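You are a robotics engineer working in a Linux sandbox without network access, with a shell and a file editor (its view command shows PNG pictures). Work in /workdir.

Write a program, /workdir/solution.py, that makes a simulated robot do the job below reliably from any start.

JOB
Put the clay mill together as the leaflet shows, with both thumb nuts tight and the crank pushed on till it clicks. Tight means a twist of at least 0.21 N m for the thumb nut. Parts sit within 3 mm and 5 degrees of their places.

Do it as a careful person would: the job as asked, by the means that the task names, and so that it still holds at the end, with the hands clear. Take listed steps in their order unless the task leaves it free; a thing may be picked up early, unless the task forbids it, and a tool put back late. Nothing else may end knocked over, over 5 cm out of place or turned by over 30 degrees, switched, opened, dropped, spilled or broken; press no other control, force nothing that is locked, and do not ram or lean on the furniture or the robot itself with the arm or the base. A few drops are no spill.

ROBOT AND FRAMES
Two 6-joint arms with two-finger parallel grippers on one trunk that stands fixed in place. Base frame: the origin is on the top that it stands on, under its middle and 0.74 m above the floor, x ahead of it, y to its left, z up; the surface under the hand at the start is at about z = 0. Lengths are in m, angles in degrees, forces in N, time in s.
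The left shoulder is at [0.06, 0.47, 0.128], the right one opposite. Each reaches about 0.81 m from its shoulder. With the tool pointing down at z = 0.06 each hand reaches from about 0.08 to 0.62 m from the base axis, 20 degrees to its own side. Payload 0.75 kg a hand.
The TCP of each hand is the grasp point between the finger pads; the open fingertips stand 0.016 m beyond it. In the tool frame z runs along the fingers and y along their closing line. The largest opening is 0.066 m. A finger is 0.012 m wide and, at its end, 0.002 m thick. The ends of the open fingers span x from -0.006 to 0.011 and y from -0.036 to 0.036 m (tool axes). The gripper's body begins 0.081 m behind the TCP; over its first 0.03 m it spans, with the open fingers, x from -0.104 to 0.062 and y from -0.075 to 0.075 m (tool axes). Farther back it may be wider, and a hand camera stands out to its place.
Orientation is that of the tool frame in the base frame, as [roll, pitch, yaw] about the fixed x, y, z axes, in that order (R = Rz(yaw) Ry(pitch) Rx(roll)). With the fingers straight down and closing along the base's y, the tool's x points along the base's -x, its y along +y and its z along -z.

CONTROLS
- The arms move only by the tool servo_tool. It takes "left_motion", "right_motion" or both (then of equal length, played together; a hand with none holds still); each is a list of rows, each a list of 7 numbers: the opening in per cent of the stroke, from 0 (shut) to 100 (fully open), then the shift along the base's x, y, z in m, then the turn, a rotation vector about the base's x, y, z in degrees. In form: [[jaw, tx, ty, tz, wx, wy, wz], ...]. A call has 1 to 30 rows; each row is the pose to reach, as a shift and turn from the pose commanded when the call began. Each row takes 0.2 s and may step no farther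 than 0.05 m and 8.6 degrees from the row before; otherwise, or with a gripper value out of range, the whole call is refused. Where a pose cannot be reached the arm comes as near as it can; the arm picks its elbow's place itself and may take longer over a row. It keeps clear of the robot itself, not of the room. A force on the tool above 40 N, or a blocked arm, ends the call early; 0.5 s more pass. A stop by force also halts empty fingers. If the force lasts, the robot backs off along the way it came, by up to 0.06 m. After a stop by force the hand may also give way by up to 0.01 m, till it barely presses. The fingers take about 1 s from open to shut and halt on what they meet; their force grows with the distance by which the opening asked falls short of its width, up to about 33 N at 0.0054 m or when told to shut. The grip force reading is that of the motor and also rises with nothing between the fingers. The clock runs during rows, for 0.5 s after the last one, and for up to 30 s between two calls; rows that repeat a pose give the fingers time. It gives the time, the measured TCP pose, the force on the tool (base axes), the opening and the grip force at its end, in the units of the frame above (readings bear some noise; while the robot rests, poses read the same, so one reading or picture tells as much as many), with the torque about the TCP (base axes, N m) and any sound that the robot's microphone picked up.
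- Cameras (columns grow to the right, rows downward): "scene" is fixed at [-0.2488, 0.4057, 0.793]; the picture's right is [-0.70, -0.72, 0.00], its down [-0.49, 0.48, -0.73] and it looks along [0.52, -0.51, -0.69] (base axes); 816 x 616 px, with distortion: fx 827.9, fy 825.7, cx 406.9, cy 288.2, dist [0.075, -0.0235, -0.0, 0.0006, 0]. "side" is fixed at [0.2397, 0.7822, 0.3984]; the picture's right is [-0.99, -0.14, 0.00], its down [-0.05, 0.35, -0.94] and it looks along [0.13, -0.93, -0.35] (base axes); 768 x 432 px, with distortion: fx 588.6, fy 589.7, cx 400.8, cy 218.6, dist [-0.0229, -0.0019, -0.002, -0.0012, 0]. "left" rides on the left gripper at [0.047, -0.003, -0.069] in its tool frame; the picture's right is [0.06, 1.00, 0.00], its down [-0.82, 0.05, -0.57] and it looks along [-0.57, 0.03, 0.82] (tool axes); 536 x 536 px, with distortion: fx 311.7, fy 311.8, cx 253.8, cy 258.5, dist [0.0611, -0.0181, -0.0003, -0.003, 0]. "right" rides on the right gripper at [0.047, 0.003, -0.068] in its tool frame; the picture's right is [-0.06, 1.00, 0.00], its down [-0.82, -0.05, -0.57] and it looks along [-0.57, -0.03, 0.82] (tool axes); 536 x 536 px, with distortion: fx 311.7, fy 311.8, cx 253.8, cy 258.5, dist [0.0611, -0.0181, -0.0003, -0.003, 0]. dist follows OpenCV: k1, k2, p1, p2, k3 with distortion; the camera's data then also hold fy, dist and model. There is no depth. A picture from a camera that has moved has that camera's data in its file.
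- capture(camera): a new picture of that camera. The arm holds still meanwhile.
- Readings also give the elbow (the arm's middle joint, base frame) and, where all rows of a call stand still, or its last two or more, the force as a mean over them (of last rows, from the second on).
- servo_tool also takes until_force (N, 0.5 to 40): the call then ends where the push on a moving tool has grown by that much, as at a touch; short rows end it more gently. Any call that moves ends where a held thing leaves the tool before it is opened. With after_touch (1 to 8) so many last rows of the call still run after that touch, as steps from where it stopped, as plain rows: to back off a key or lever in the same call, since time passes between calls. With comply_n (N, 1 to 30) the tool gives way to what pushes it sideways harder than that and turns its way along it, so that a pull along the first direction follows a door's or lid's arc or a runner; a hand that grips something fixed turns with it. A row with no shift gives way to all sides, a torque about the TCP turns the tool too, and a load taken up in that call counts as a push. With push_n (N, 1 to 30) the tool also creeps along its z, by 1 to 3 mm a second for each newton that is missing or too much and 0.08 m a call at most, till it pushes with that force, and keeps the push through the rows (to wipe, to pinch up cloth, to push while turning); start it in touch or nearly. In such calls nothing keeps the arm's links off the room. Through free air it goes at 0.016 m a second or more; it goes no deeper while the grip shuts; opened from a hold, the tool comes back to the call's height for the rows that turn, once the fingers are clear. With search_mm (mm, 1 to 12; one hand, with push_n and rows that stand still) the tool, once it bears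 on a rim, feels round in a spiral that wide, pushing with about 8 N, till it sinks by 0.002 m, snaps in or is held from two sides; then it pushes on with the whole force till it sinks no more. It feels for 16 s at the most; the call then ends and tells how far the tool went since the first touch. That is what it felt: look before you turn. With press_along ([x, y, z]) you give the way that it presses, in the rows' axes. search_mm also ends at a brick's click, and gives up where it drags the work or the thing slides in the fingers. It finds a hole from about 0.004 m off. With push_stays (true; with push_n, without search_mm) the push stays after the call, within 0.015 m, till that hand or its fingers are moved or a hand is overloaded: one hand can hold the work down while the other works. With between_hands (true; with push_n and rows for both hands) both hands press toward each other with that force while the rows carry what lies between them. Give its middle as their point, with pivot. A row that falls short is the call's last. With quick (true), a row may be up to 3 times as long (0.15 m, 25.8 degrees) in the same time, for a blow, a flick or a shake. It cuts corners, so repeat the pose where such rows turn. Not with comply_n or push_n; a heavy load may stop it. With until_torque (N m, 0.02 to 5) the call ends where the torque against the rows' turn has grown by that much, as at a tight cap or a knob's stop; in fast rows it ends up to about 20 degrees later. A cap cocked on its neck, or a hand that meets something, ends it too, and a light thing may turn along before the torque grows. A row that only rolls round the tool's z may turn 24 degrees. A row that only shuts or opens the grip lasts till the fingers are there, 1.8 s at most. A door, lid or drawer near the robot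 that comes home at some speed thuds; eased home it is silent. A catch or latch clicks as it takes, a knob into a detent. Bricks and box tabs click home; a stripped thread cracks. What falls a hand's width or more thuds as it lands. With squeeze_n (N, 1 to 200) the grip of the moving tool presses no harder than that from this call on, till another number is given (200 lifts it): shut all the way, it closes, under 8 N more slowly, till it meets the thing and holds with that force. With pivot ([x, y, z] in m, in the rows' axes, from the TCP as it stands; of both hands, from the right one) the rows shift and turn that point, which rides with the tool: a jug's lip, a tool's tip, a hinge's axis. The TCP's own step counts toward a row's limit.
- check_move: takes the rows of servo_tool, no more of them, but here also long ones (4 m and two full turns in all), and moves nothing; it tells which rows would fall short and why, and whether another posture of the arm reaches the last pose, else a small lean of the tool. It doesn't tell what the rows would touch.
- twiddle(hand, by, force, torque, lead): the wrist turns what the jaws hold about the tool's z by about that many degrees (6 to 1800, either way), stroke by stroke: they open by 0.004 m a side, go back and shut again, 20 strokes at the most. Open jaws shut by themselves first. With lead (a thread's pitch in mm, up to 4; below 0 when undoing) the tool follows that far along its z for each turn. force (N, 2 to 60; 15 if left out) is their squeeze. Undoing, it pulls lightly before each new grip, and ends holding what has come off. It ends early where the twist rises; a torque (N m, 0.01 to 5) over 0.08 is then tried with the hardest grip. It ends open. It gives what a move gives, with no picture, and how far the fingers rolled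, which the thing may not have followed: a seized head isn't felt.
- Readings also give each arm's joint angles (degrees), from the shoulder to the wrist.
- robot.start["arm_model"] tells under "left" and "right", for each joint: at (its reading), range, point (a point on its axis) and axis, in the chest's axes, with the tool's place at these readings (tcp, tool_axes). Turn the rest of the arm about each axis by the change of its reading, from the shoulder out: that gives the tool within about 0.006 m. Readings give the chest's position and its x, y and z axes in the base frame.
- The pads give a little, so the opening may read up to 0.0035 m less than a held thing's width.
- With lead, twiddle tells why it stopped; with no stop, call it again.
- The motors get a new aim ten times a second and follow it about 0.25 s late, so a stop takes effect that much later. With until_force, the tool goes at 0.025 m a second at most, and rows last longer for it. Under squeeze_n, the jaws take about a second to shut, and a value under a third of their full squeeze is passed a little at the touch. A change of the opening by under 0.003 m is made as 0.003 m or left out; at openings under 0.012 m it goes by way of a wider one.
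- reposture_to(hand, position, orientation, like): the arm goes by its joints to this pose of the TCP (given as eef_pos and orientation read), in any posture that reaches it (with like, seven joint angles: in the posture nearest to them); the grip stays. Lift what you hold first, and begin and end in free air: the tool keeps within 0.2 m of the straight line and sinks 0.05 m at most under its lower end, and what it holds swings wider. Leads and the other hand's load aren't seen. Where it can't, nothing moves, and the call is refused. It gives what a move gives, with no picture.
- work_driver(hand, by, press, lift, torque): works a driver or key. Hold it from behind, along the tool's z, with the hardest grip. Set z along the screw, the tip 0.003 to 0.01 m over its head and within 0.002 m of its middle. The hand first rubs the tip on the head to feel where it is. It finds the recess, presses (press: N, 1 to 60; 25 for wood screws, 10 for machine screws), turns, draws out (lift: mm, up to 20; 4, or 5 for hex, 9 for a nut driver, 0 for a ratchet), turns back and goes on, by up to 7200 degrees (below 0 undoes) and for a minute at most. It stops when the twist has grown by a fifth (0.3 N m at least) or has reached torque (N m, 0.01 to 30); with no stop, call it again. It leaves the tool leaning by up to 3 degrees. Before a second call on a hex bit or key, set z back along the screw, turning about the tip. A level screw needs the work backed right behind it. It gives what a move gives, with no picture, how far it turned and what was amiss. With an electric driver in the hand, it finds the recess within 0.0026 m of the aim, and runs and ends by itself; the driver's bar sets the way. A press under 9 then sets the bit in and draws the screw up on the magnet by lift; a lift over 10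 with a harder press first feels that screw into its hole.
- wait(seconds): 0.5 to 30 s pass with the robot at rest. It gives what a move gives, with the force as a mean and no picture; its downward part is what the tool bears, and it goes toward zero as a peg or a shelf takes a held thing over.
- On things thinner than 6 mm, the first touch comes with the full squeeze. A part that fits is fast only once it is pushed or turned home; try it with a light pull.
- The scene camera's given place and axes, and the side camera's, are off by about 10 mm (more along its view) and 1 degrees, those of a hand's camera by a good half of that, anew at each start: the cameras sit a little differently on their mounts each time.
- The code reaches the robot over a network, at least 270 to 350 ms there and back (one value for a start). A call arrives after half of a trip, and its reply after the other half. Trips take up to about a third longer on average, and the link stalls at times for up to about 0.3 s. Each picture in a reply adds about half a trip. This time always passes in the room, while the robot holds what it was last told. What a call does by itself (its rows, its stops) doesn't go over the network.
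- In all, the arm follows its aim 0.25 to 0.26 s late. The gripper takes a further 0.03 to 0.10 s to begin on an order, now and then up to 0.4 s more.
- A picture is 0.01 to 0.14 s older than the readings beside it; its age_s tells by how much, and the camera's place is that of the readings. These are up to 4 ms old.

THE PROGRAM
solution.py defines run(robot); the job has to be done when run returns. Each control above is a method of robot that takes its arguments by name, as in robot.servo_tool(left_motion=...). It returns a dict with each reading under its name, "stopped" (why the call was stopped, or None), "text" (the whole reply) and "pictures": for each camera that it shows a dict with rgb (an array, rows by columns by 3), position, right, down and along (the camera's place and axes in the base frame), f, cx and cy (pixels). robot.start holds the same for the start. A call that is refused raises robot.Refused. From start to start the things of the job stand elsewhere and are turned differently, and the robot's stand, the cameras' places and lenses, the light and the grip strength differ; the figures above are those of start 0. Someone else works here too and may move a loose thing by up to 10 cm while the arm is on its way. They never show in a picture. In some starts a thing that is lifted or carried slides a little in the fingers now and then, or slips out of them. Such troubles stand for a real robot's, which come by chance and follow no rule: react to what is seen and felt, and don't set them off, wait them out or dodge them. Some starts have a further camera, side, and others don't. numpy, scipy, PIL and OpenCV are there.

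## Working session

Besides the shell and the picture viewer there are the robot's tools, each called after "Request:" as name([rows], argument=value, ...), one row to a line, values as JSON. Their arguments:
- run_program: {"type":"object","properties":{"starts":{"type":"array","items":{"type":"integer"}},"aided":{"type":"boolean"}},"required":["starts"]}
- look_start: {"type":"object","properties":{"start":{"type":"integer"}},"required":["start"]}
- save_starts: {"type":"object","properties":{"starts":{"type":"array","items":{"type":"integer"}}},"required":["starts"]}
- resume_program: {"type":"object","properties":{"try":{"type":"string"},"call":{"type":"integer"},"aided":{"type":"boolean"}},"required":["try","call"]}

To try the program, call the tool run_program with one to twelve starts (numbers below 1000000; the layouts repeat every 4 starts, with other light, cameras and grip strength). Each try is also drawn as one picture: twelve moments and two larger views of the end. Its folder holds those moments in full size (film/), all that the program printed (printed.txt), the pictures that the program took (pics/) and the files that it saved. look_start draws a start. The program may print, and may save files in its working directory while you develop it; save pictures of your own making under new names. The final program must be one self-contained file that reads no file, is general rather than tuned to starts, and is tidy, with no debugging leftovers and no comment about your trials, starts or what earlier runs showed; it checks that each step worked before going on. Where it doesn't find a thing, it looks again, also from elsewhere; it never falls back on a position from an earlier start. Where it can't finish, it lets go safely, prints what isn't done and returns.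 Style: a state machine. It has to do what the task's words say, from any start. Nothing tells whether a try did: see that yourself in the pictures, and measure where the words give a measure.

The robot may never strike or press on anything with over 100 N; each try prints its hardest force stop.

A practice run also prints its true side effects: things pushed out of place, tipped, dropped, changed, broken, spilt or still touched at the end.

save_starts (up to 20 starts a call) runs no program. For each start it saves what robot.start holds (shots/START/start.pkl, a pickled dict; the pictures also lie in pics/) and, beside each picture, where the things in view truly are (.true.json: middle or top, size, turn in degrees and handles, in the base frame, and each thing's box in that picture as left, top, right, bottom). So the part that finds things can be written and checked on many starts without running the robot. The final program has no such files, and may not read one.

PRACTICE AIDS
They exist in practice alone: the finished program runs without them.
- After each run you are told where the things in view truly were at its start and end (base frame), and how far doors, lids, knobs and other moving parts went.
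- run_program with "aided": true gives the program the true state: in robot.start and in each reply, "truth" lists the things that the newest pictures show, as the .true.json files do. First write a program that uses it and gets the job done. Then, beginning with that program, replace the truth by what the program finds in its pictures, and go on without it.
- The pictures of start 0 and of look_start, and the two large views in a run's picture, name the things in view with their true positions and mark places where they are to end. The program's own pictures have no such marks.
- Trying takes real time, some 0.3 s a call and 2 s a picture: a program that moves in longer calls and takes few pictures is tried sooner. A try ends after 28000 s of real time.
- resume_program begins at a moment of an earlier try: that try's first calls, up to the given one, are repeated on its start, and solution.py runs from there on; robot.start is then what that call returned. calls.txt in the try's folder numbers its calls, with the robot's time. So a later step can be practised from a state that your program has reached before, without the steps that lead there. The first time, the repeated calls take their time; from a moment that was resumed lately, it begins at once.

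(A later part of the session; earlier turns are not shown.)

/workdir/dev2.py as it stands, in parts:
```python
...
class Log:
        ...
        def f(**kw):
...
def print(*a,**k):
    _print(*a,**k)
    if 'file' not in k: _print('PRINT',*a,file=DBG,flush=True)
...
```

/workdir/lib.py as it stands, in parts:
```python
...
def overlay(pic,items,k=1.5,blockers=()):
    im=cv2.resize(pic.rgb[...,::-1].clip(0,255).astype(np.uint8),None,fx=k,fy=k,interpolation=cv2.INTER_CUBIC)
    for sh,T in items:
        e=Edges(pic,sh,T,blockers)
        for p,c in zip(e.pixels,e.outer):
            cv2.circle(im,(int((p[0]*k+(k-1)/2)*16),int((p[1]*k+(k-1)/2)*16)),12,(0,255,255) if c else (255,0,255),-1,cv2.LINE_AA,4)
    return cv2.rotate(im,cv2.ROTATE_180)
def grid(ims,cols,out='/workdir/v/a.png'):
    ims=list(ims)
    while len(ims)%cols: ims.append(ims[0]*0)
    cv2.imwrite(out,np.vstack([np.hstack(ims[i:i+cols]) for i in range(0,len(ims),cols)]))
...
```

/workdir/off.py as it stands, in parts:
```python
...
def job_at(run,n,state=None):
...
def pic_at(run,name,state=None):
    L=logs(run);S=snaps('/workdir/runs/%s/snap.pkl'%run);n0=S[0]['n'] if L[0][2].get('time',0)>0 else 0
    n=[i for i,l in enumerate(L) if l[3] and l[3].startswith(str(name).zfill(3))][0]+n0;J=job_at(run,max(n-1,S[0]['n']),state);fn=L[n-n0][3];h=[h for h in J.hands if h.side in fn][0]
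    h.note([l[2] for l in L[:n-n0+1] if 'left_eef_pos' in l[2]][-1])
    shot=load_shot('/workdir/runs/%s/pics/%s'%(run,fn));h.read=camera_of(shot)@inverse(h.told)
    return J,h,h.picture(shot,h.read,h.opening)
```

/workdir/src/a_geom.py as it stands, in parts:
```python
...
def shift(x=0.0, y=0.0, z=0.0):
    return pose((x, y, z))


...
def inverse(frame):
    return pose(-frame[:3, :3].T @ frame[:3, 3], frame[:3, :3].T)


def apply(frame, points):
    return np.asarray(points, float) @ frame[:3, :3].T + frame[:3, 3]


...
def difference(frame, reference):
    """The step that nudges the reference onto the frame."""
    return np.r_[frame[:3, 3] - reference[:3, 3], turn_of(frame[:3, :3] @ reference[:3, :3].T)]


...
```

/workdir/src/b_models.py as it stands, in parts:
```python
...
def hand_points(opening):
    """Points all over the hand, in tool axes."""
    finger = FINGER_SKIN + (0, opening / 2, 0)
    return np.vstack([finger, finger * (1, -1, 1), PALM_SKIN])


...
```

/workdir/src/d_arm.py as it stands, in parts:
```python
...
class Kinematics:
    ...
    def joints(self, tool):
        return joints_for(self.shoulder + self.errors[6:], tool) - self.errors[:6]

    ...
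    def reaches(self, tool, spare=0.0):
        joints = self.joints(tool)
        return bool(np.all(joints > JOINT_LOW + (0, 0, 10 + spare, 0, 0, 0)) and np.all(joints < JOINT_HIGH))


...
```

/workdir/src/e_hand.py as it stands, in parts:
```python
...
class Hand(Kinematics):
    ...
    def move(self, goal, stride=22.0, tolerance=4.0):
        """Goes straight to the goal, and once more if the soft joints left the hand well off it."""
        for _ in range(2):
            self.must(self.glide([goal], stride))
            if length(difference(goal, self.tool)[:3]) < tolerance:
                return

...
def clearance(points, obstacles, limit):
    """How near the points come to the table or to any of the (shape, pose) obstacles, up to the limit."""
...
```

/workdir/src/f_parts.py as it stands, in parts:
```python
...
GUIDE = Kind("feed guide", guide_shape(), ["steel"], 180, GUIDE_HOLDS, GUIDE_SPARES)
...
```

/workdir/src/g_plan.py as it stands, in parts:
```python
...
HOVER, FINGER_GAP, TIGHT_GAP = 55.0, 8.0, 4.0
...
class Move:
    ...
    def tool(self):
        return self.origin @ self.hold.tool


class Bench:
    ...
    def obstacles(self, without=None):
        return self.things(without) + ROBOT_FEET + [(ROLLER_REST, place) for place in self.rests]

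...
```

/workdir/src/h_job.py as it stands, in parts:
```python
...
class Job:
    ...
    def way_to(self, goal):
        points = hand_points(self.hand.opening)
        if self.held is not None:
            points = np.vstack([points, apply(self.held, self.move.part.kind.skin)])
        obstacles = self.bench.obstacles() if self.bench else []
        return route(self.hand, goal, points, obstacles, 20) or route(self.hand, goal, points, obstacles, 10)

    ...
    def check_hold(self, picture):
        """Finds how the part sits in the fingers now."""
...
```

```bash
cd /workdir && cat > g3.py <<'E'
from off import *
ims=[]
for run,n in (('021_start111','1060'),('021_start111','1080'),('021_start26','1246'),('021_start125','1378')):
    J,h,p=pic_at(run,n)
    held=J.held if J.held is not None else inverse(J.move.hold.tool)
    J.held=held;J.hand=h;f=J.check_hold(p);print(run,n,f.support,difference(J.held,inverse(J.move.hold.tool)))
    ims.append(overlay(p,[(GUIDE.shape,f.place)]+p.fingers if hasattr(p,'fingers') else [(GUIDE.shape,f.place)],1.6))
grid(ims,2)
E
python g3.py; sed -n 1,330p src/c_vision.py
```

```text
# ---------------------------------------------------------------------------
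# Pictures, and fitting a shape's pose to what they show
# ---------------------------------------------------------------------------

def ramp(values, zero, one):
    return np.clip((values - zero) / (one - zero), 0, 1)


def camera_of(shot):
    axes = Rotation.from_matrix(np.array([shot["right"], shot["down"], shot["along"]], float).T)
    return pose(np.array(shot["position"]) * 1000, axes.as_matrix())


def colour_logs(rgb):
    """Redness, blueness and lightness of each pixel, as logarithms."""
    logs = np.log(cv2.GaussianBlur(rgb.astype(np.float32), (0, 0), 0.9) + 8)
    return np.dstack([logs[..., 0] - logs[..., 1], logs[..., 2] - logs[..., 1], logs[..., 1]])


def table_colour(shots):
    """The commonest warm colour in the pictures' near halves: it sets the white balance."""
    logs = np.vstack([colour_logs(shot["rgb"])[:int(shot["cy"]) - 40:3, ::3].reshape(-1, 3) for shot in shots])
    logs = logs[(logs[:, 2] > 4.1) & (logs[:, 0] - logs[:, 1] > 0.2)]
    colour = np.median(logs, 0)
    for _ in range(3):
        colour = np.median(logs[np.linalg.norm(logs[:, :2] - colour[:2], axis=1) < 0.12], 0)
    return colour.astype(np.float32)


def table_tones(logs):
    """The table's own colour all over a picture, as sun, lamps and shade tint it."""
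    small = cv2.resize(logs, None, fx=0.25, fy=0.25, interpolation=cv2.INTER_AREA)
    red, blue, light = cv2.split(small)
    weight = wooden = (ramp(np.abs(blue - red - 0.2 * light), 0.16, 0.1) * ramp(np.abs(red + blue), 0.25, 0.15)
                       * ramp(light, -1.0, -0.7) * ramp(light + 2 * np.maximum(blue - red, 0), 0.85, 0.7))
    for _ in range(4):
        tones = cv2.GaussianBlur(small * weight[..., None], (0, 0), 7) / (cv2.GaussianBlur(weight, (0, 0), 7)[..., None] + 0.01)
        red, blue, light = cv2.split(small - tones)
        weight = wooden * np.exp(-((blue - red) / 0.09) ** 2 - ((blue + red) / 0.12) ** 2 - (light / 0.35) ** 2)
    return cv2.resize(tones, logs.shape[1::-1])


class Picture:
    """A hand camera's picture, with the camera's pose and what stands in front of it."""

    def __init__(self, shot, wood, camera, fingers):
        self.rgb = cv2.GaussianBlur(shot["rgb"].astype(np.float32), (0, 0), 0.6)
        self.logs = colour_logs(shot["rgb"]) - wood
        self.contrasts = self.logs - table_tones(self.logs)
        self.size = np.array(self.rgb.shape[1::-1])
        self.focal = np.array([shot["f"], shot.get("fy", shot["f"])])
        self.centre = np.array([shot["cx"], shot["cy"]])
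        self.bend = np.array(shot.get("dist", np.zeros(5)), float)
        self.camera, self.fingers = camera, fingers
        self.maps = {}

    def in_axes(self, frame):
        """The same picture, with all poses told in this frame's axes."""
        moved, back = copy.copy(self), inverse(frame)
        moved.camera, moved.fingers = back @ self.camera, [(shape, back @ place) for shape, place in self.fingers]
        return moved

    def project(self, points):
        seen = apply(inverse(self.camera), points)
        flat = seen[:, :2] / np.maximum(seen[:, 2:], 1)
        square = np.minimum(np.sum(flat * flat, 1, keepdims=True), 2.0)
        k1, k2, p1, p2, _ = self.bend
        u, v = np.clip(flat[:, :1], -1.5, 1.5), np.clip(flat[:, 1:], -1.5, 1.5)
        skew = np.c_[2 * p1 * u * v + p2 * (square + 2 * u * u), p1 * (square + 2 * v * v) + 2 * p2 * u * v]
        return (flat * (1 + k1 * square + k2 * square ** 2) + skew) * self.focal + self.centre

    def rays(self, pixels):
        flat = (np.reshape(pixels, (-1, 1, 2)) - self.centre) / self.focal
        flat = cv2.undistortPoints(flat, np.eye(3), self.bend).reshape(-1, 2)
        return unit(np.c_[flat, np.ones(len(flat))] @ self.camera[:3, :3].T)

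    def at_height(self, pixels, height):
        """Where the pixels' rays meet a level plane."""
        rays, eye = self.rays(pixels), self.camera[:3, 3]
        return eye + rays * ((height - eye[2]) / np.minimum(rays[:, 2:], -0.02))

    def inside(self, points, border=5):
        pixels = self.project(points)
        ahead = apply(inverse(self.camera), points)[:, 2] > 15
        return ahead & (pixels > border).all(1) & (pixels < self.size - 1 - border).all(1)

    def hidden(self, points, blockers):
        """Which points lie behind the fingers or the other shapes."""
        hidden = np.zeros(len(points), bool)
        for things, grown in ((self.fingers, 1.0), (blockers, 0.5)):
            for shape, place in things:
                back = inverse(place)
                hidden |= shape.hides(apply(back, self.camera[:3, 3]), apply(back, points), grown)
        return hidden

    def finger_mask(self):
        if "mask" not in self.maps:
            grid = np.stack(np.meshgrid(*[np.arange(3.5, side + 4, 8) for side in self.size]), -1)
            far = self.camera[:3, 3] + 400 * self.rays(grid)
            coarse = self.hidden(far, ()).reshape(grid.shape[:2]).astype(np.float32)
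            self.maps["mask"] = cv2.resize(coarse, None, fx=8, fy=8)[:self.size[1], :self.size[0]] > 0.3
        return self.maps["mask"]

    def paint(self, name):
        """How much each pixel looks like this paint, from 0 to 1."""
        if name not in self.maps:
            self.maps[name] = paint_map(name, self.rgb, self.logs, self.contrasts).astype(np.float32)
        return self.maps[name]


def paint_map(name, rgb, logs, contrasts):
    """Colours are told relative to the table's, so the light and the camera's cast drop out."""
    red, blue, light = cv2.split(logs)
    if name == "teal":
        return ramp(red, -0.27, -0.42)
    if name == "red":
        return ramp(red, 0.15, 0.4) * ramp(red + 1.5 * blue, 0.15, 0.35)
    if name == "wood":
        return ramp(np.hypot(red, blue), 0.16, 0.1) * ramp(light, -1.1, -0.9)
    if name == "finger":
        return ramp(light, -0.4, -0.8)
    cool = blue - red - 0.15 * np.maximum(light, -0.4) - 0.3 * np.maximum(light - 0.15, 0)
    if name in ("orange", "brass"):
        hue = ramp(red + 0.3 * blue + 0.6 * np.maximum(light - 0.1, 0), -0.02, 0.06)
        if name == "orange":
            return ramp(cool, -0.07, -0.17) * hue * ramp(red + 1.5 * blue, 0.3, 0.1)
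        glare = ramp(rgb[..., 1], 215, 235) * ramp(rgb[..., 1] - rgb[..., 2], 22, 40) * ramp(rgb[..., 0] - rgb[..., 1], 24, 14)
        return np.maximum(ramp(blue, -0.08, -0.22) * (1 - hue * ramp(red + 0.1 * blue, -0.12, -0.04)), 0.8 * glare)
    grey = ramp(cool, 0.05, 0.14) * ramp(red, -0.4, -0.29)
    if name == "black":
        return np.maximum(grey * ramp(light, 0.05, -0.2), ramp(light, -0.8, -1.1) * ramp(np.hypot(red, blue), 0.4, 0.25))
    paler = contrasts[..., 1] - contrasts[..., 0] + 0.5 * np.maximum(contrasts[..., 2] - 0.1, 0)
    pale = np.maximum(ramp(cool, 0.1, 0.18), ramp(paler, 0.05, 0.13))
    return pale * ramp(red + 0.3 * np.maximum(light, 0), -0.4, -0.29) * ramp(light, -0.8, -0.5)


def silhouette(picture, shape, place, paints, corner, size):
    """A mask of the shape's bodies of these paints, in a window of the picture."""
    mask = np.zeros((size[1], size[0]), np.uint8)
    hulls = [hull for hull in shape.hulls if hull.paint in paints]
    pixels = picture.project(apply(place, np.vstack([hull.corners for hull in hulls]))) - corner
    pixels = np.round(np.clip(pixels, -2000, 2000) * 8).astype(np.int32)
    for part in np.split(pixels, np.cumsum([len(hull.corners) for hull in hulls])[:-1]):
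        cv2.fillConvexPoly(mask, cv2.convexHull(part), 1, shift=3)
    return mask


def sample(image, pixels):
    return cv2.remap(image, pixels.astype(np.float32), None, cv2.INTER_LINEAR, borderMode=cv2.BORDER_REPLICATE)


class Edges:
    """The pieces of a shape's edges that a picture ought to show."""

    def __init__(self, picture, shape, place, blockers, spacing=3.0):
        eye = apply(inverse(place), picture.camera[:3, 3])
        index, points, across, contour = shape.outline(eye)
        world = apply(place, points)
        pixels = picture.project(world)
        along = (picture.project(world + 0.2 * shape.along[index] @ place[:3, :3].T) - pixels) * 5
        keep = np.flatnonzero(shape.rank[index] * spacing < np.linalg.norm(along, axis=1) * shape.span[index])
        keep = keep[~shape.hides(eye, points[keep])]
        self.possible = max(1, len(keep))
        keep = keep[picture.inside(world[keep])]
        keep = keep[~picture.hidden(world[keep], blockers)]
        self.points, self.pixels, self.paint = points[keep], pixels[keep], shape.paint[index[keep]]
        self.along = unit(along[keep])
        self.normal = np.c_[-self.along[:, 1], self.along[:, 0]]
        outward = picture.project(world[keep] + 0.2 * across[keep] @ place[:3, :3].T) - self.pixels
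        self.normal[np.sum(outward * self.normal, 1) < 0] *= -1
        beside = self.points + across[keep] * np.linalg.norm(self.points - eye, axis=1, keepdims=True) / 130
        self.outer = contour[keep] & ~shape.hides(eye, eye + 6 * (beside - eye))

    def match(self, picture, reach):
        """For each piece: how far along its normal the likeliest edge lies, and how much it counts."""
        steps = np.arange(-reach - 3, reach + 3.01, 0.5)
        line = self.pixels[:, None] + steps[None, :, None] * self.normal[:, None]
        profile = sum(sample(picture.rgb, line + k * self.along[:, None]) for k in (-1.3, 0, 1.3)) / 3
        tint = np.zeros(line.shape[:2], np.float32)
        for paint in np.unique(self.paint):
            tint[self.paint == paint] = sample(picture.paint(PAINTS[paint]), line[self.paint == paint])
        slope = profile[:, 7:-5] - profile[:, 5:-7]
        mean = slope.mean(2, keepdims=True)
        strength = np.sqrt(mean[..., 0] ** 2 + 6 * np.mean((slope - mean) ** 2, 2))
        contrast = strength / np.sqrt(profile[:, 6:-6].mean(2) + 20)
        within, beyond = np.maximum(tint[:, 1:-11], tint[:, 3:-9]), tint[:, 11:-1]
        fitting = np.where(self.outer[:, None], 0.1 + 0.25 * within + 0.65 * np.clip(within - beyond, 0, 1),
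                           0.15 + 0.45 * np.maximum(within, beyond))
        worth = ramp(contrast, 0.12, 0.6) * fitting
        steps = steps[6:-6]
        peak = np.zeros(strength.shape, bool)
        peak[:, 1:-1] = (strength[:, 1:-1] >= strength[:, 2:]) & (strength[:, 1:-1] > strength[:, :-2])
        score = peak * worth * (1 + 0.15 * np.minimum(contrast, 3)) * np.exp(-0.5 * (steps / (0.6 * reach)) ** 2)
        rows, best = np.arange(len(score)), np.clip(score.argmax(1), 1, len(steps) - 2)
        before, top, after = (strength[rows, best + k] for k in (-1, 0, 1))
        offset = steps[best] + np.clip(0.25 * (before - after) / np.minimum(before - 2 * top + after, -1e-6), -0.5, 0.5)
        return offset, worth[rows, best] * peak[rows, best]

    def jacobian(self, picture, place, pivot):
        """How far each piece moves along its normal as the shape shifts, and turns about the pivot."""
        world = apply(place, self.points)
        pull = np.stack([np.sum((picture.project(world + 0.01 * axis) - self.pixels) * self.normal, 1)
                         for axis in np.eye(3)], 1) * 100
        return np.c_[pull, np.radians(np.cross(world - pivot, pull))]


class Fit:
    """A fitted pose, how much of the outline in view was found, and how much of the outline is in view."""

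    def __init__(self, place, support=0.0, shown=0.0):
        self.place, self.support, self.shown = place, support, shown


def refine(pictures, shape, start, spread, blockers=(), reaches=(8, 5, 3, 3), expected=None):
    """Draws the pose onto the pictures' edges; it is expected within the spread (6 numbers)."""
    place, expected = start, start if expected is None else expected
    prior = np.diag(1 / np.array(spread, float) ** 2)
    for reach in reaches:
        views = [(picture, Edges(picture, shape, place, blockers)) for picture in pictures]
        views = [(picture, edges) for picture, edges in views if len(edges.points) >= 8]
        if not views:
            return Fit(start)
        offset, worth = np.hstack([edges.match(picture, reach) for picture, edges in views])
        jacobian = np.vstack([edges.jacobian(picture, place, place[:3, 3]) for picture, edges in views])
        step, drift = np.zeros(6), difference(expected, place)
        for tolerance in (0.5 * reach, 0.3 * reach, 0.2 * reach):
            weight = worth / (1 + ((offset - jacobian @ step) / tolerance) ** 2) ** 2
            information = jacobian.T @ (jacobian * weight[:, None])
            step = np.linalg.solve(information + prior, jacobian.T @ (weight * offset) + prior @ drift)
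        place = nudged(place, step)
    found = np.minimum(worth / 0.6, 1) * ramp(np.abs(offset - jacobian @ step), 1.6, 0.7)
    share = np.where(np.hstack([edges.outer for _, edges in views]), 1.0, 0.3)
    return Fit(place, float(found @ share / share.sum()), max(len(edges.points) / edges.possible for _, edges in views))


def seek(picture, shape, start, spread, blockers=(), reaches=(8, 5, 3, 3), axes=HERE):
    """Like refine, with the spread along these axes; where the outline fits badly it starts anew from poses round about."""
    back = inverse(axes)
    picture, start, blockers = picture.in_axes(axes), back @ start, [(other, back @ place) for other, place in blockers]
    best = refine([picture], shape, start, spread, blockers, reaches)
    steps = [size * spread[k] * np.eye(6)[k] for k in range(6) if spread[k] >= 1.5 for size in (-2.4, -1.2, 1.2, 2.4)]

    def merit(fit):
        return fit.support * min(1, fit.shown / max(best.shown, 0.01))

    while best.support < 0.8:
        other = max((refine([picture], shape, nudged(best.place, step), spread, blockers, reaches, start) for step in steps), key=merit)
        if merit(other) < best.support + 0.05:
            break
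        best = other
    return Fit(axes @ best.place, best.support, best.shown)


def best_shift(picture, shape, place, paints, tint, reach):
    """Slides the silhouette over a paint map: how well it covers the paint at best, and the pose there."""
    pixels = picture.project(apply(place, shape.corners))
    low, high = np.floor(pixels.min(0)).astype(int) - 8, np.ceil(pixels.max(0)).astype(int) + 8
    low, high = np.maximum(low, -60), np.minimum(high, picture.size + 60)
    if (high - low < 20).any():
        return -1.0, place
    mask = silhouette(picture, shape, place, paints, low, high - low)
    if mask.sum() < 20:
        return -1.0, place
    ring = cv2.dilate(mask, np.ones((13, 13), np.uint8)) - cv2.dilate(mask, np.ones((3, 3), np.uint8))
    kernel = (mask / mask.sum() - 0.8 * ring / max(1, ring.sum())).astype(np.float32)
    window = cv2.warpAffine(tint, np.c_[np.eye(2), reach - low], tuple(int(n) for n in high - low + 2 * reach),
                            flags=cv2.INTER_NEAREST, borderValue=0.3)
    _, score, _, spot = cv2.minMaxLoc(cv2.matchTemplate(window, kernel, cv2.TM_CCORR))
    middle = apply(place, [shape.middle])
    moved = picture.at_height(picture.project(middle) + spot - reach, middle[0, 2]) - middle
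    return score, shift(*moved[0]) @ place


def stands_free(picture, shape, place):
    """How much of what shows round a shape is table or frame, as it is round a part but not round a picture or a toy."""
    mask = silhouette(picture, shape, place, PAINTS, np.zeros(2), picture.size)
    ring = cv2.dilate(mask, np.ones((21, 21), np.uint8)) > cv2.dilate(mask, np.ones((7, 7), np.uint8))
    ring &= ~picture.finger_mask()
    return float(np.maximum(picture.paint("wood"), picture.paint("teal"))[ring].mean()) if ring.any() else 0.0


def paint_cover(picture, paints):
    """The paints' map, undecided where the fingers cover the view."""
    key = tuple(paints)
    if key not in picture.maps:
        picture.maps[key] = np.where(picture.finger_mask(), np.float32(0.3), np.max([picture.paint(paint) for paint in paints], 0))
    return picture.maps[key]


def seeds_of(picture, tint, height, least, stride):
    """Places on a level plane where patches of paint of at least this area (mm2) show."""
    solid = cv2.morphologyEx((tint > 0.5).astype(np.uint8), cv2.MORPH_OPEN, np.ones((3, 3), np.uint8))
    count, labels = cv2.connectedComponents(solid)
    rows, columns = (2 * axis for axis in np.nonzero(solid[::2, ::2]))
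    if not len(rows):
        return []
    points = picture.at_height(np.c_[columns, rows].astype(float), height)
    areas = (2 * np.linalg.norm(points - picture.camera[:3, 3], axis=1) / picture.focal[0]) ** 2
    cells = np.c_[labels[rows, columns], np.zeros((len(rows), 2))]
    for label in range(1, count):
        mine = cells[:, 0] == label
        if mine.any():
            low, extent = points[mine, :2].min(0), np.ptp(points[mine, :2], axis=0) + 1e-6
            cells[mine, 1:] = np.floor((points[mine, :2] - low) / extent * np.ceil(extent / stride))
    _, groups = np.unique(cells, axis=0, return_inverse=True)
    groups = groups.ravel()
    return [points[groups == k].mean(0) for k in np.flatnonzero(np.bincount(groups, areas) > least)]


def match_lying(picture, shape, lying, paints, tint, seed, period, reach):
    """The best few poses of a shape that lies like this near the seed, turned any way about the vertical."""
    middle = apply(lying, shape.middle)
    found = []
    for yaw in np.arange(0, period, 15.0):
        place = shift(seed[0], seed[1]) @ spin(z=yaw) @ shift(-middle[0], -middle[1]) @ lying
        found.append(best_shift(picture, shape, place, paints, tint, reach))
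    found.sort(key=lambda match: -match[0])
    return [best_shift(picture, shape, place, paints, tint, 8) for _, place in found[:3]]Traceback (most recent call last):
  File "/workdir/g3.py", line 6, in <module>
    J.held=held;J.hand=h;f=J.check_hold(p);print(run,n,f.support,difference(J.held,inverse(J.move.hold.tool)))
                           ~~~~~~~~~~~~^^^
  File "/workdir/src/h_job.py", line 287, in check_hold
    raise Setback("it has slipped out of the fingers")
lib.Setback: it has slipped out of the fingers
```

View /workdir/v/a.png

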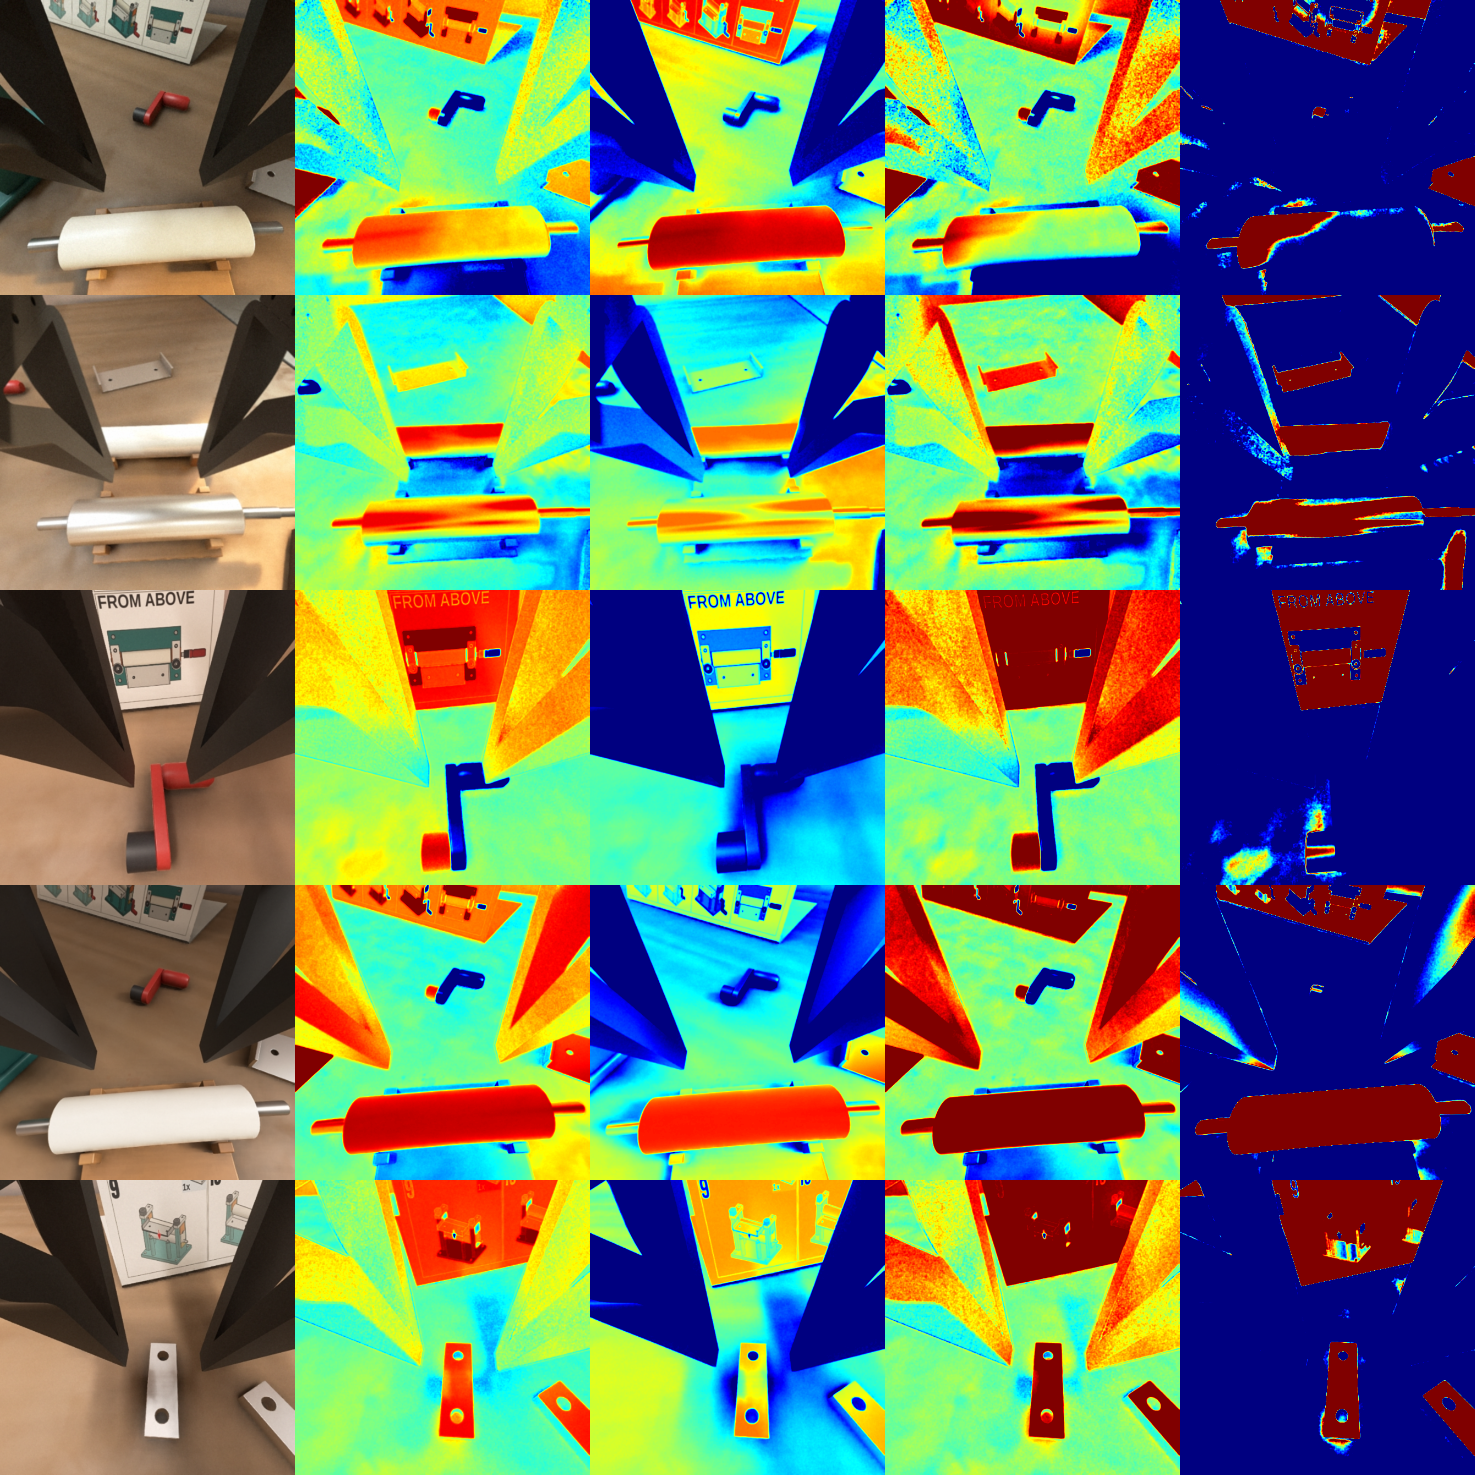

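```bash
cd /workdir && cat > g3.py <<'E'
from off import *
ims=[]
for run,n in (('021_start111','1060'),('021_start111','1080'),('021_start26','1246'),('021_start125','1378')):
    J,h,p=pic_at(run,n);h.jaw=0
    held=J.held if J.held is not None else inverse(J.move.hold.tool)
    J.held=held;J.hand=h;f=J.check_hold(p);print(run,n,f.support,difference(J.held,inverse(J.move.hold.tool)))
    ims.append(overlay(p,[(GUIDE.shape,f.place)]+p.fingers,1.4))
grid(ims,2)
E
python g3.py
```

```text
021_start111 1060 0.8030554428924475 [-2.73  0.63 -1.72  0.24 -1.81 -0.15]
021_start111 1080 0.6451501993048656 [-4.57 -2.19 -2.38 -0.36  0.61  0.42]
021_start26 1246 0.8913219199873704 [-1.7   0.26  0.46  0.57 -0.41 -0.25]
021_start125 1378 0.8600486432549381 [ 2.93  0.2   3.25  0.84  0.88 -0.12]
```

View /workdir/v/a.png

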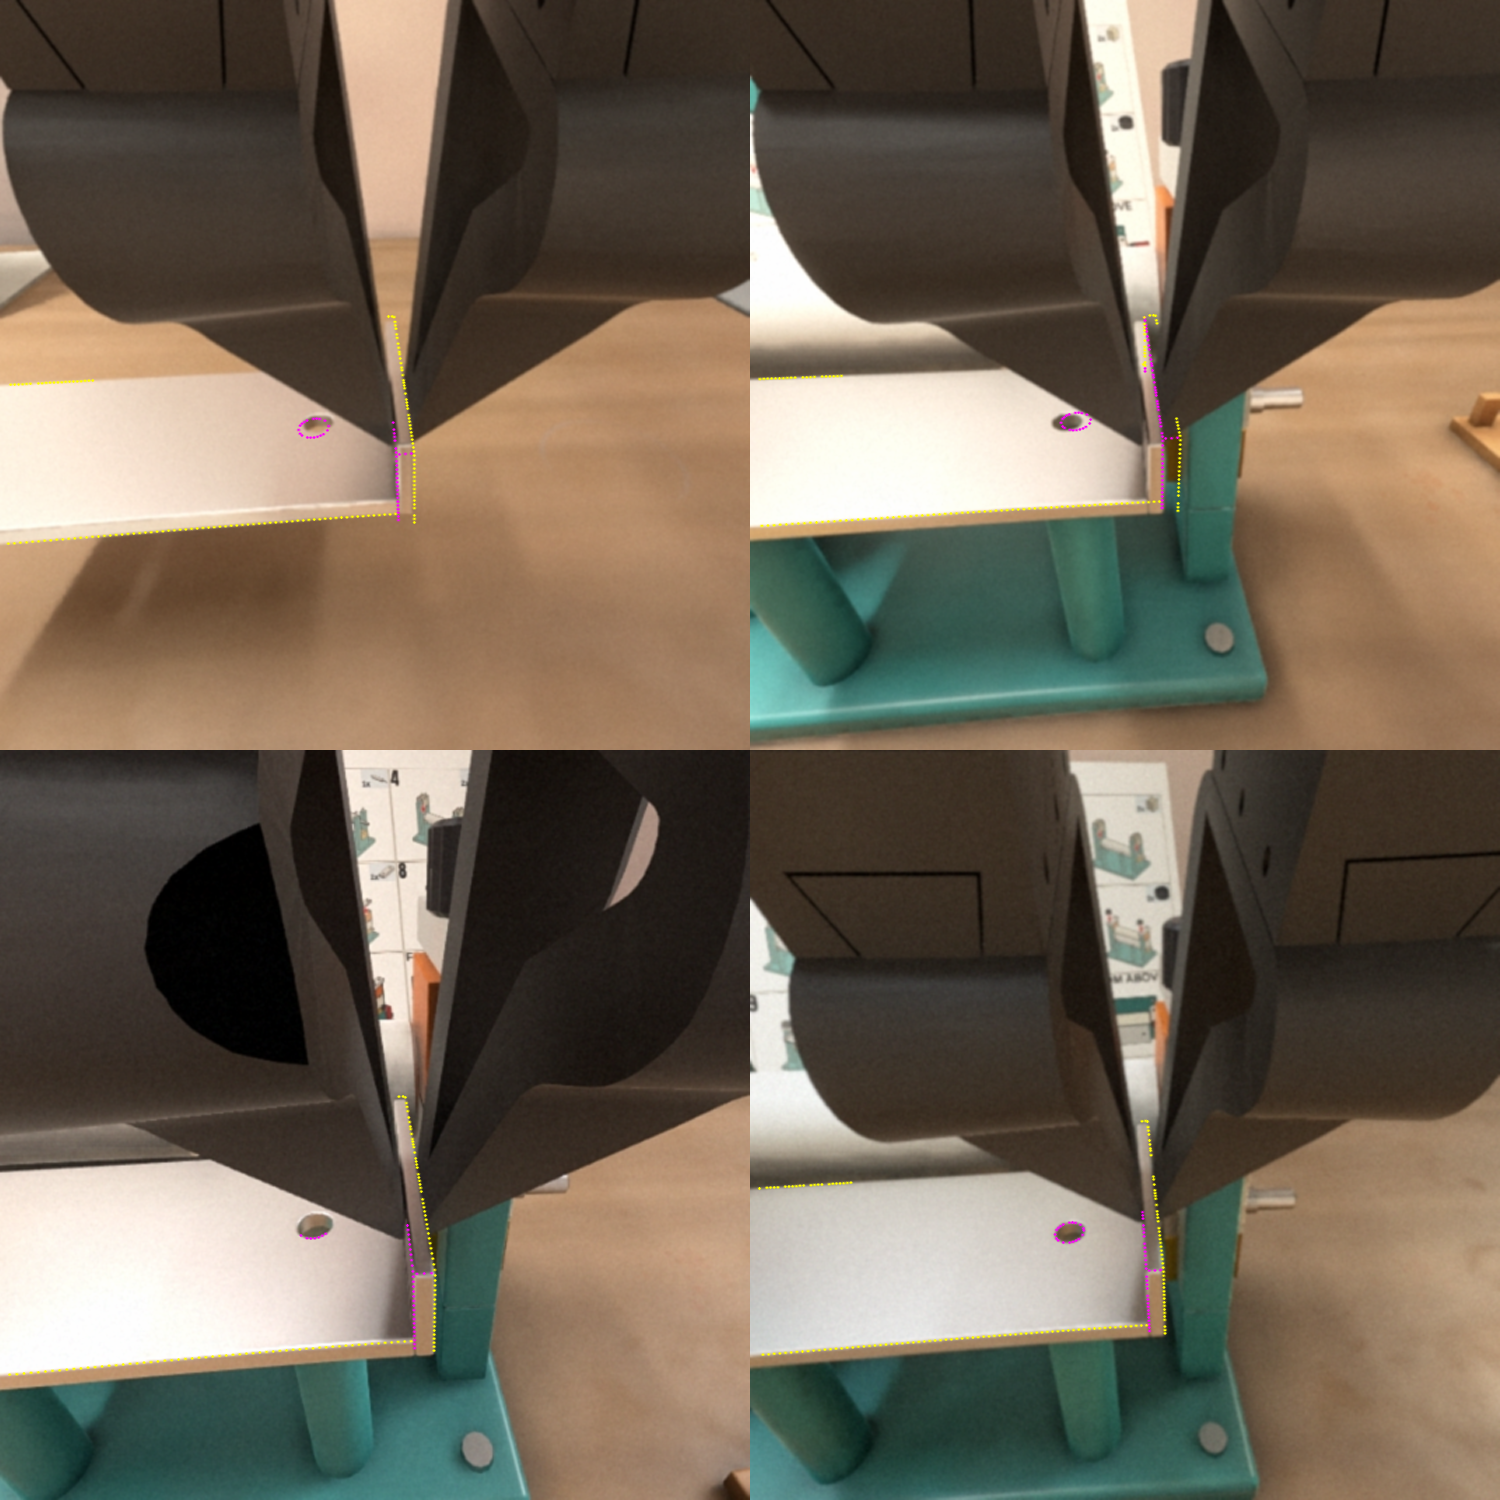

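```bash
cd /workdir && cat > g4.py <<'E'
from off import *
J=job_at('021_start111',1067,'SET_DOWN');h=J.hand;h.jaw=0
print(difference(inverse(J.sighted)@h.tool@J.held,J.move.seat.place),h.joints(h.tool),len(J.move.spots))
pts=np.vstack([hand_points(h.opening),apply(J.held,GUIDE.skin)]);ob=J.bench.obstacles()
for dz in range(0,120,10):
    t=shift(z=dz)@h.tool
    print(dz,h.reaches(t,2),[round(clearance(apply(t,p),ob,30),1) for p in (hand_points(h.opening),apply(J.held,GUIDE.skin))])
for s in J.move.spots[:3]:
    print(s[:3,3],J.way_to(shift(z=HOVER)@s@inverse(J.held)) is not None)
E
python g4.py; awk '/CHOOSE.*top bearing \(right/{f=1} /CHOOSE.*bridge bar/{f=0} f' runs/021_start134/debug.txt | grep -v '!!check' | cut -c1-200 | head -120
```

```text
[-2.01 -9.74 18.61 -1.85  0.18 -0.03] [ 77.6   13.45  96.48 -26.24  69.19  88.03] 47
0 True [np.float64(10.1), np.float64(1.1)]
10 True [np.float64(10.3), np.float64(1.1)]
20 True [np.float64(9.7), np.float64(-0.2)]
30 True [np.float64(9.7), np.float64(-1.7)]
40 True [np.float64(9.8), np.float64(-4.2)]
50 True [np.float64(10.0), np.float64(-4.5)]
60 True [np.float64(10.1), np.float64(-3.9)]
70 True [np.float64(10.5), np.float64(6.0)]
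80 True [np.float64(17.6), np.float64(16.0)]
90 True [np.float64(27.7), np.float64(22.2)]
100 True [30, 30]
110 True [30, 30]
[ 404.69 -322.94    0.  ] False
[ 460. -460.    0.] False
[ 440. -460.    0.] False
CHOOSE n=607 t=1518 top bearing (right) right
  chose 1.5s left [298. 310.  16.] ease 15.15 lean 0.0 yaw -4 w 27 spot [(array([140., -40.]), array([0., 0., 1.]))]
APPROACH n=615 t=1536 top bearing (right) left
  again 679_left GRASP [297.74 308.39  16.  ] 175.24 score 0.78
GRASP n=618 t=1542 top bearing (right) left
  there 681_left [297.88 307.98  16.  ] 175.37 support 0.85
  hold 688_left 0.89 0.89 open 26.1 [ 0.1  -0.32  0.27 -0.09  0.79 -0.06]
SET_DOWN n=627 t=1563 top bearing (right) left
  hold 694_left 0.81 0.86 open 26.1 [ 0.01 -0.31  0.22  0.02  0.35  0.03]
  feed to -1.0 -> 2.11 n 642 [-0.29 -1.54  2.11 -0.74 -0.1  -0.08] F [0.  9.6 3.8]
CHOOSE n=646 t=1618 top bearing (right) left
  chose 0.1s right [140. -42.  16.] ease 35.17 lean 0.0 yaw 90 w 27 spot []
APPROACH n=650 t=1628 top bearing (right) right
  again 716_right SURVEY [139.71 -41.64  16.  ] -90.08 score 0.19
SURVEY n=654 t=1637 top bearing (right) right
  examine 17s 767_right top bear [141. -37.  16.] 90 0.73 -> top bear [140. -38.  16.] 90 0.36
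  examine 16s 840_right top bear [141. -38.  16.] 90 0.51 -> top bear [140. -38.  16.] 90 0.25
   !![841 servo_tool] ['stopped in row 4 (left hand): the force on the tool passed its limit at 43 N (the readings are from after the stop); the commanded pose is now the measured one']
PRINT Setback at top bearing (right), in SURVEY: the left arm stopped on its way: stopped in row 4 (left hand): the force on the tool passed its limit at 43 N (the readings are from after the stop); t
RECOVER n=841 t=2062 top bearing (right) left
CHOOSE n=842 t=2063 top bearing (right) left
  chose 1.4s left [166. 322.  16.] ease 10.95 lean 0.0 yaw -4 w 27 spot [(array([140., -40.]), array([0., 0., 1.]))]
APPROACH n=843 t=2063 top bearing (right) left
  again 916_left GRASP [166.38 318.92  16.  ] -3.62 score 0.69
GRASP n=850 t=2080 top bearing (right) left
  there 918_left [166.35 318.89  16.  ] -3.57 support 0.81
  hold 924_left 0.87 0.92 open 26.1 [ 0.16 -0.17 -0.21 -0.4   0.94 -0.21]
SET_DOWN n=858 t=2100 top bearing (right) left
  hold 928_left 0.71 0.91 open 26.1 [ 0.14 -0.23 -0.39 -0.18  0.43 -0.06]
   !![862 servo_tool] ["stopped in row 5 (left hand): the force on the tool changed by as much as was asked; the commanded pose now lies on the row's line, as far along as the tool got"]
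PRINT Setback at top bearing (right), in SET_DOWN: the left arm stopped on its way: stopped in row 5 (left hand): the force on the tool changed by as much as was asked; the commanded pose now lies on 
RECOVER n=862 t=2109 top bearing (right) left
SET_DOWN n=863 t=2111 top bearing (right) left
  hold 934_left 0.82 0.91 open 26.1 [ 0.5  -0.15 -0.51 -0.35  1.04 -0.07]
   !![868 servo_tool] ["stopped in row 6 (left hand): the force on the tool changed by as much as was asked; the commanded pose now lies on the row's line, as far along as the tool got"]
PRINT Setback at top bearing (right), in SET_DOWN: the left arm stopped on its way: stopped in row 6 (left hand): the force on the tool changed by as much as was asked; the commanded pose now lies on 
RECOVER n=868 t=2118 top bearing (right) left
SET_DOWN n=869 t=2120 top bearing (right) left
  hold 940_left 0.83 0.91 open 26.1 [ 0.47 -0.16 -0.5  -0.32  0.97 -0.02]
  feed to -1.0 -> 1.87 n 880 [-0.4  -1.63  1.87 -0.3   0.03 -0.11] F [ 1.  -2.7  4.5]
CHOOSE n=884 t=2158 top bearing (right) left
  chose 0.1s right [140.  -1.  16.] ease 35.2 lean 0.0 yaw 90 w 27 spot []
APPROACH n=888 t=2168 top bearing (right) right
  again 959_right GRASP [140.12   2.8   16.  ] -89.78 score 0.4
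GRASP n=892 t=2178 top bearing (right) right
  there 962_right [139.89   2.9   16.  ] -89.67 support 0.94
  hold 970_right 0.93 0.92 open 26.4 [-0.41  0.17 -2.26  0.13 -0.01  0.14]
CARRY n=903 t=2205 top bearing (right) right
  hold 976_right 0.93 0.93 open 26.4 [-0.41  0.18 -0.15  0.11  0.01  0.04]
  sight 0.9 0.16 frame [-0.14  0.01 -0.02  0.02  0.08  0.1 ] off [-0.39 -0.26 69.98 -0.31 -0.39 -0.32]
INSERT n=909 t=2222 top bearing (right) right
  hold 978_right 0.95 0.93 open 26.4 [-0.38  0.2  -0.14  0.06  0.08  0.03]
  sight 0.87 0.11 frame [-0.14  0.24  0.02 -0.05  0.06  0.06] off [-0.35 -0.97 43.43  0.08  0.11  0.01]
  lined [0. 0.] [ 0.05  0.28 39.41  0.6  -0.06  0.08] [ 0.6  0.1 -0.4]
  feed to 27.9 -> 26.8 n 915 [ 0.19 -0.11 26.8   0.8  -0.15  0.21] F [-0.6  0.6  0.4]
  feed to 0.3 -> -0.07 n 920 [ 0.34  0.06 -0.07  0.13 -0.73 -0.03] F [2.8 4.6 6.8]
RELEASE n=920 t=2255 top bearing (right) right
VERIFY n=924 t=2264 top bearing (right) right
  sight 0.84 0.19 frame [-0.39  0.17  1.02 -0.09  0.18  0.07]
  seat 993_right [ 0.26 -0.31 -1.21  0.38  0.42 -0.07] 0.99 0.81
CHOOSE n=925 t=2264 top bearing (left) right
SURVEY n=925 t=2264 top bearing (left) right
   !![1021 servo_tool] ['stopped in row 7 (left hand): the force on the tool passed its limit at 62 N (the readings are from after the stop); the commanded pose is now the measured one']
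PRINT Setback at top bearing (left), in SURVEY: the left arm stopped on its way: stopped in row 7 (left hand): the force on the tool passed its limit at 62 N (the readings are from after the stop); th
RECOVER n=1021 t=2499 top bearing (left) left
CHOOSE n=1022 t=2501 top bearing (left) left
SURVEY n=1022 t=2501 top bearing (left) left
PRINT Setback at top bearing (left), in SURVEY: it isn't to be seen
RECOVER n=1146 t=2784 top bearing (left) right
CHOOSE n=1147 t=2787 top bearing (left) right
SURVEY n=1147 t=2787 top bearing (left) right
  examine 17s 1310_left top bear [141. -38.  16.] 90 0.27 -> top bear [140. -40.  16.] 90 0.71
CHOOSE n=1237 t=3004 top bearing (left) left
  chose 0.0s left [140. -40.  16.] ease 33.36 lean 0.0 yaw -90 w 27 spot []
APPROACH n=1238 t=3004 top bearing (left) left
  again 1314_left GRASP [140.53 -39.42  16.  ] 90.24 score 0.7
GRASP n=1241 t=3016 top bearing (left) left
  there 1316_left [140.26 -39.92  16.  ] 90.18 support 0.85
  hold 1324_left 0.8 0.91 open 26.1 [ 0.29 -0.44 -2.01  0.36 -0.43  0.28]
CARRY n=1250 t=3038 top bearing (left) left
  hold 1331_left 0.94 0.86 open 26.1 [-0.98 -0.33  0.47 -0.04 -3.29 -0.1 ]
  sight 0.82 0.28 frame [ 0.06 -0.1   0.13  0.02  0.04 -0.06] off [ 0.73  1.84 69.8   0.65 -3.01  0.65]
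INSERT n=1259 t=3060 top bearing (left) left
  hold 1334_left 0.95 0.86 open 26.1 [-0.96 -0.26  0.59 -0.18 -3.02 -0.1 ]
  sight 0.81 0.26 frame [-0.23  0.12  0.15  0.04  0.07 -0.03] off [-0.14  1.22 46.81 -0.61 -0.02  0.09]
  lined [0. 0.] [ 0.57 -0.29 32.53  0.08 -0.01  0.12] [ 0.8 -1.3 -0.7]
  feed to 27.9 -> 26.33 n 1265 [ 0.49 -0.24 26.32 -0.01 -0.01 -0.01] F [-0.2  0.  -0.2]
  feed to 0.3 -> 0.05 n 1270 [ 0.77 -0.61  0.05  0.06 -0.7  -0.18] F [0.3 0.1 6.3]
RELEASE n=1270 t=3094 top bearing (left) left
VERIFY n=1273 t=3101 top bearing (left) left
  sight 0.79 0.32 frame [-0.17 -0.1   1.06  0.12  0.16 -0.09]
  seat 1348_left [ 0.28  0.18 -0.32 -0.19  0.14 -0.04] 0.98 0.81
```

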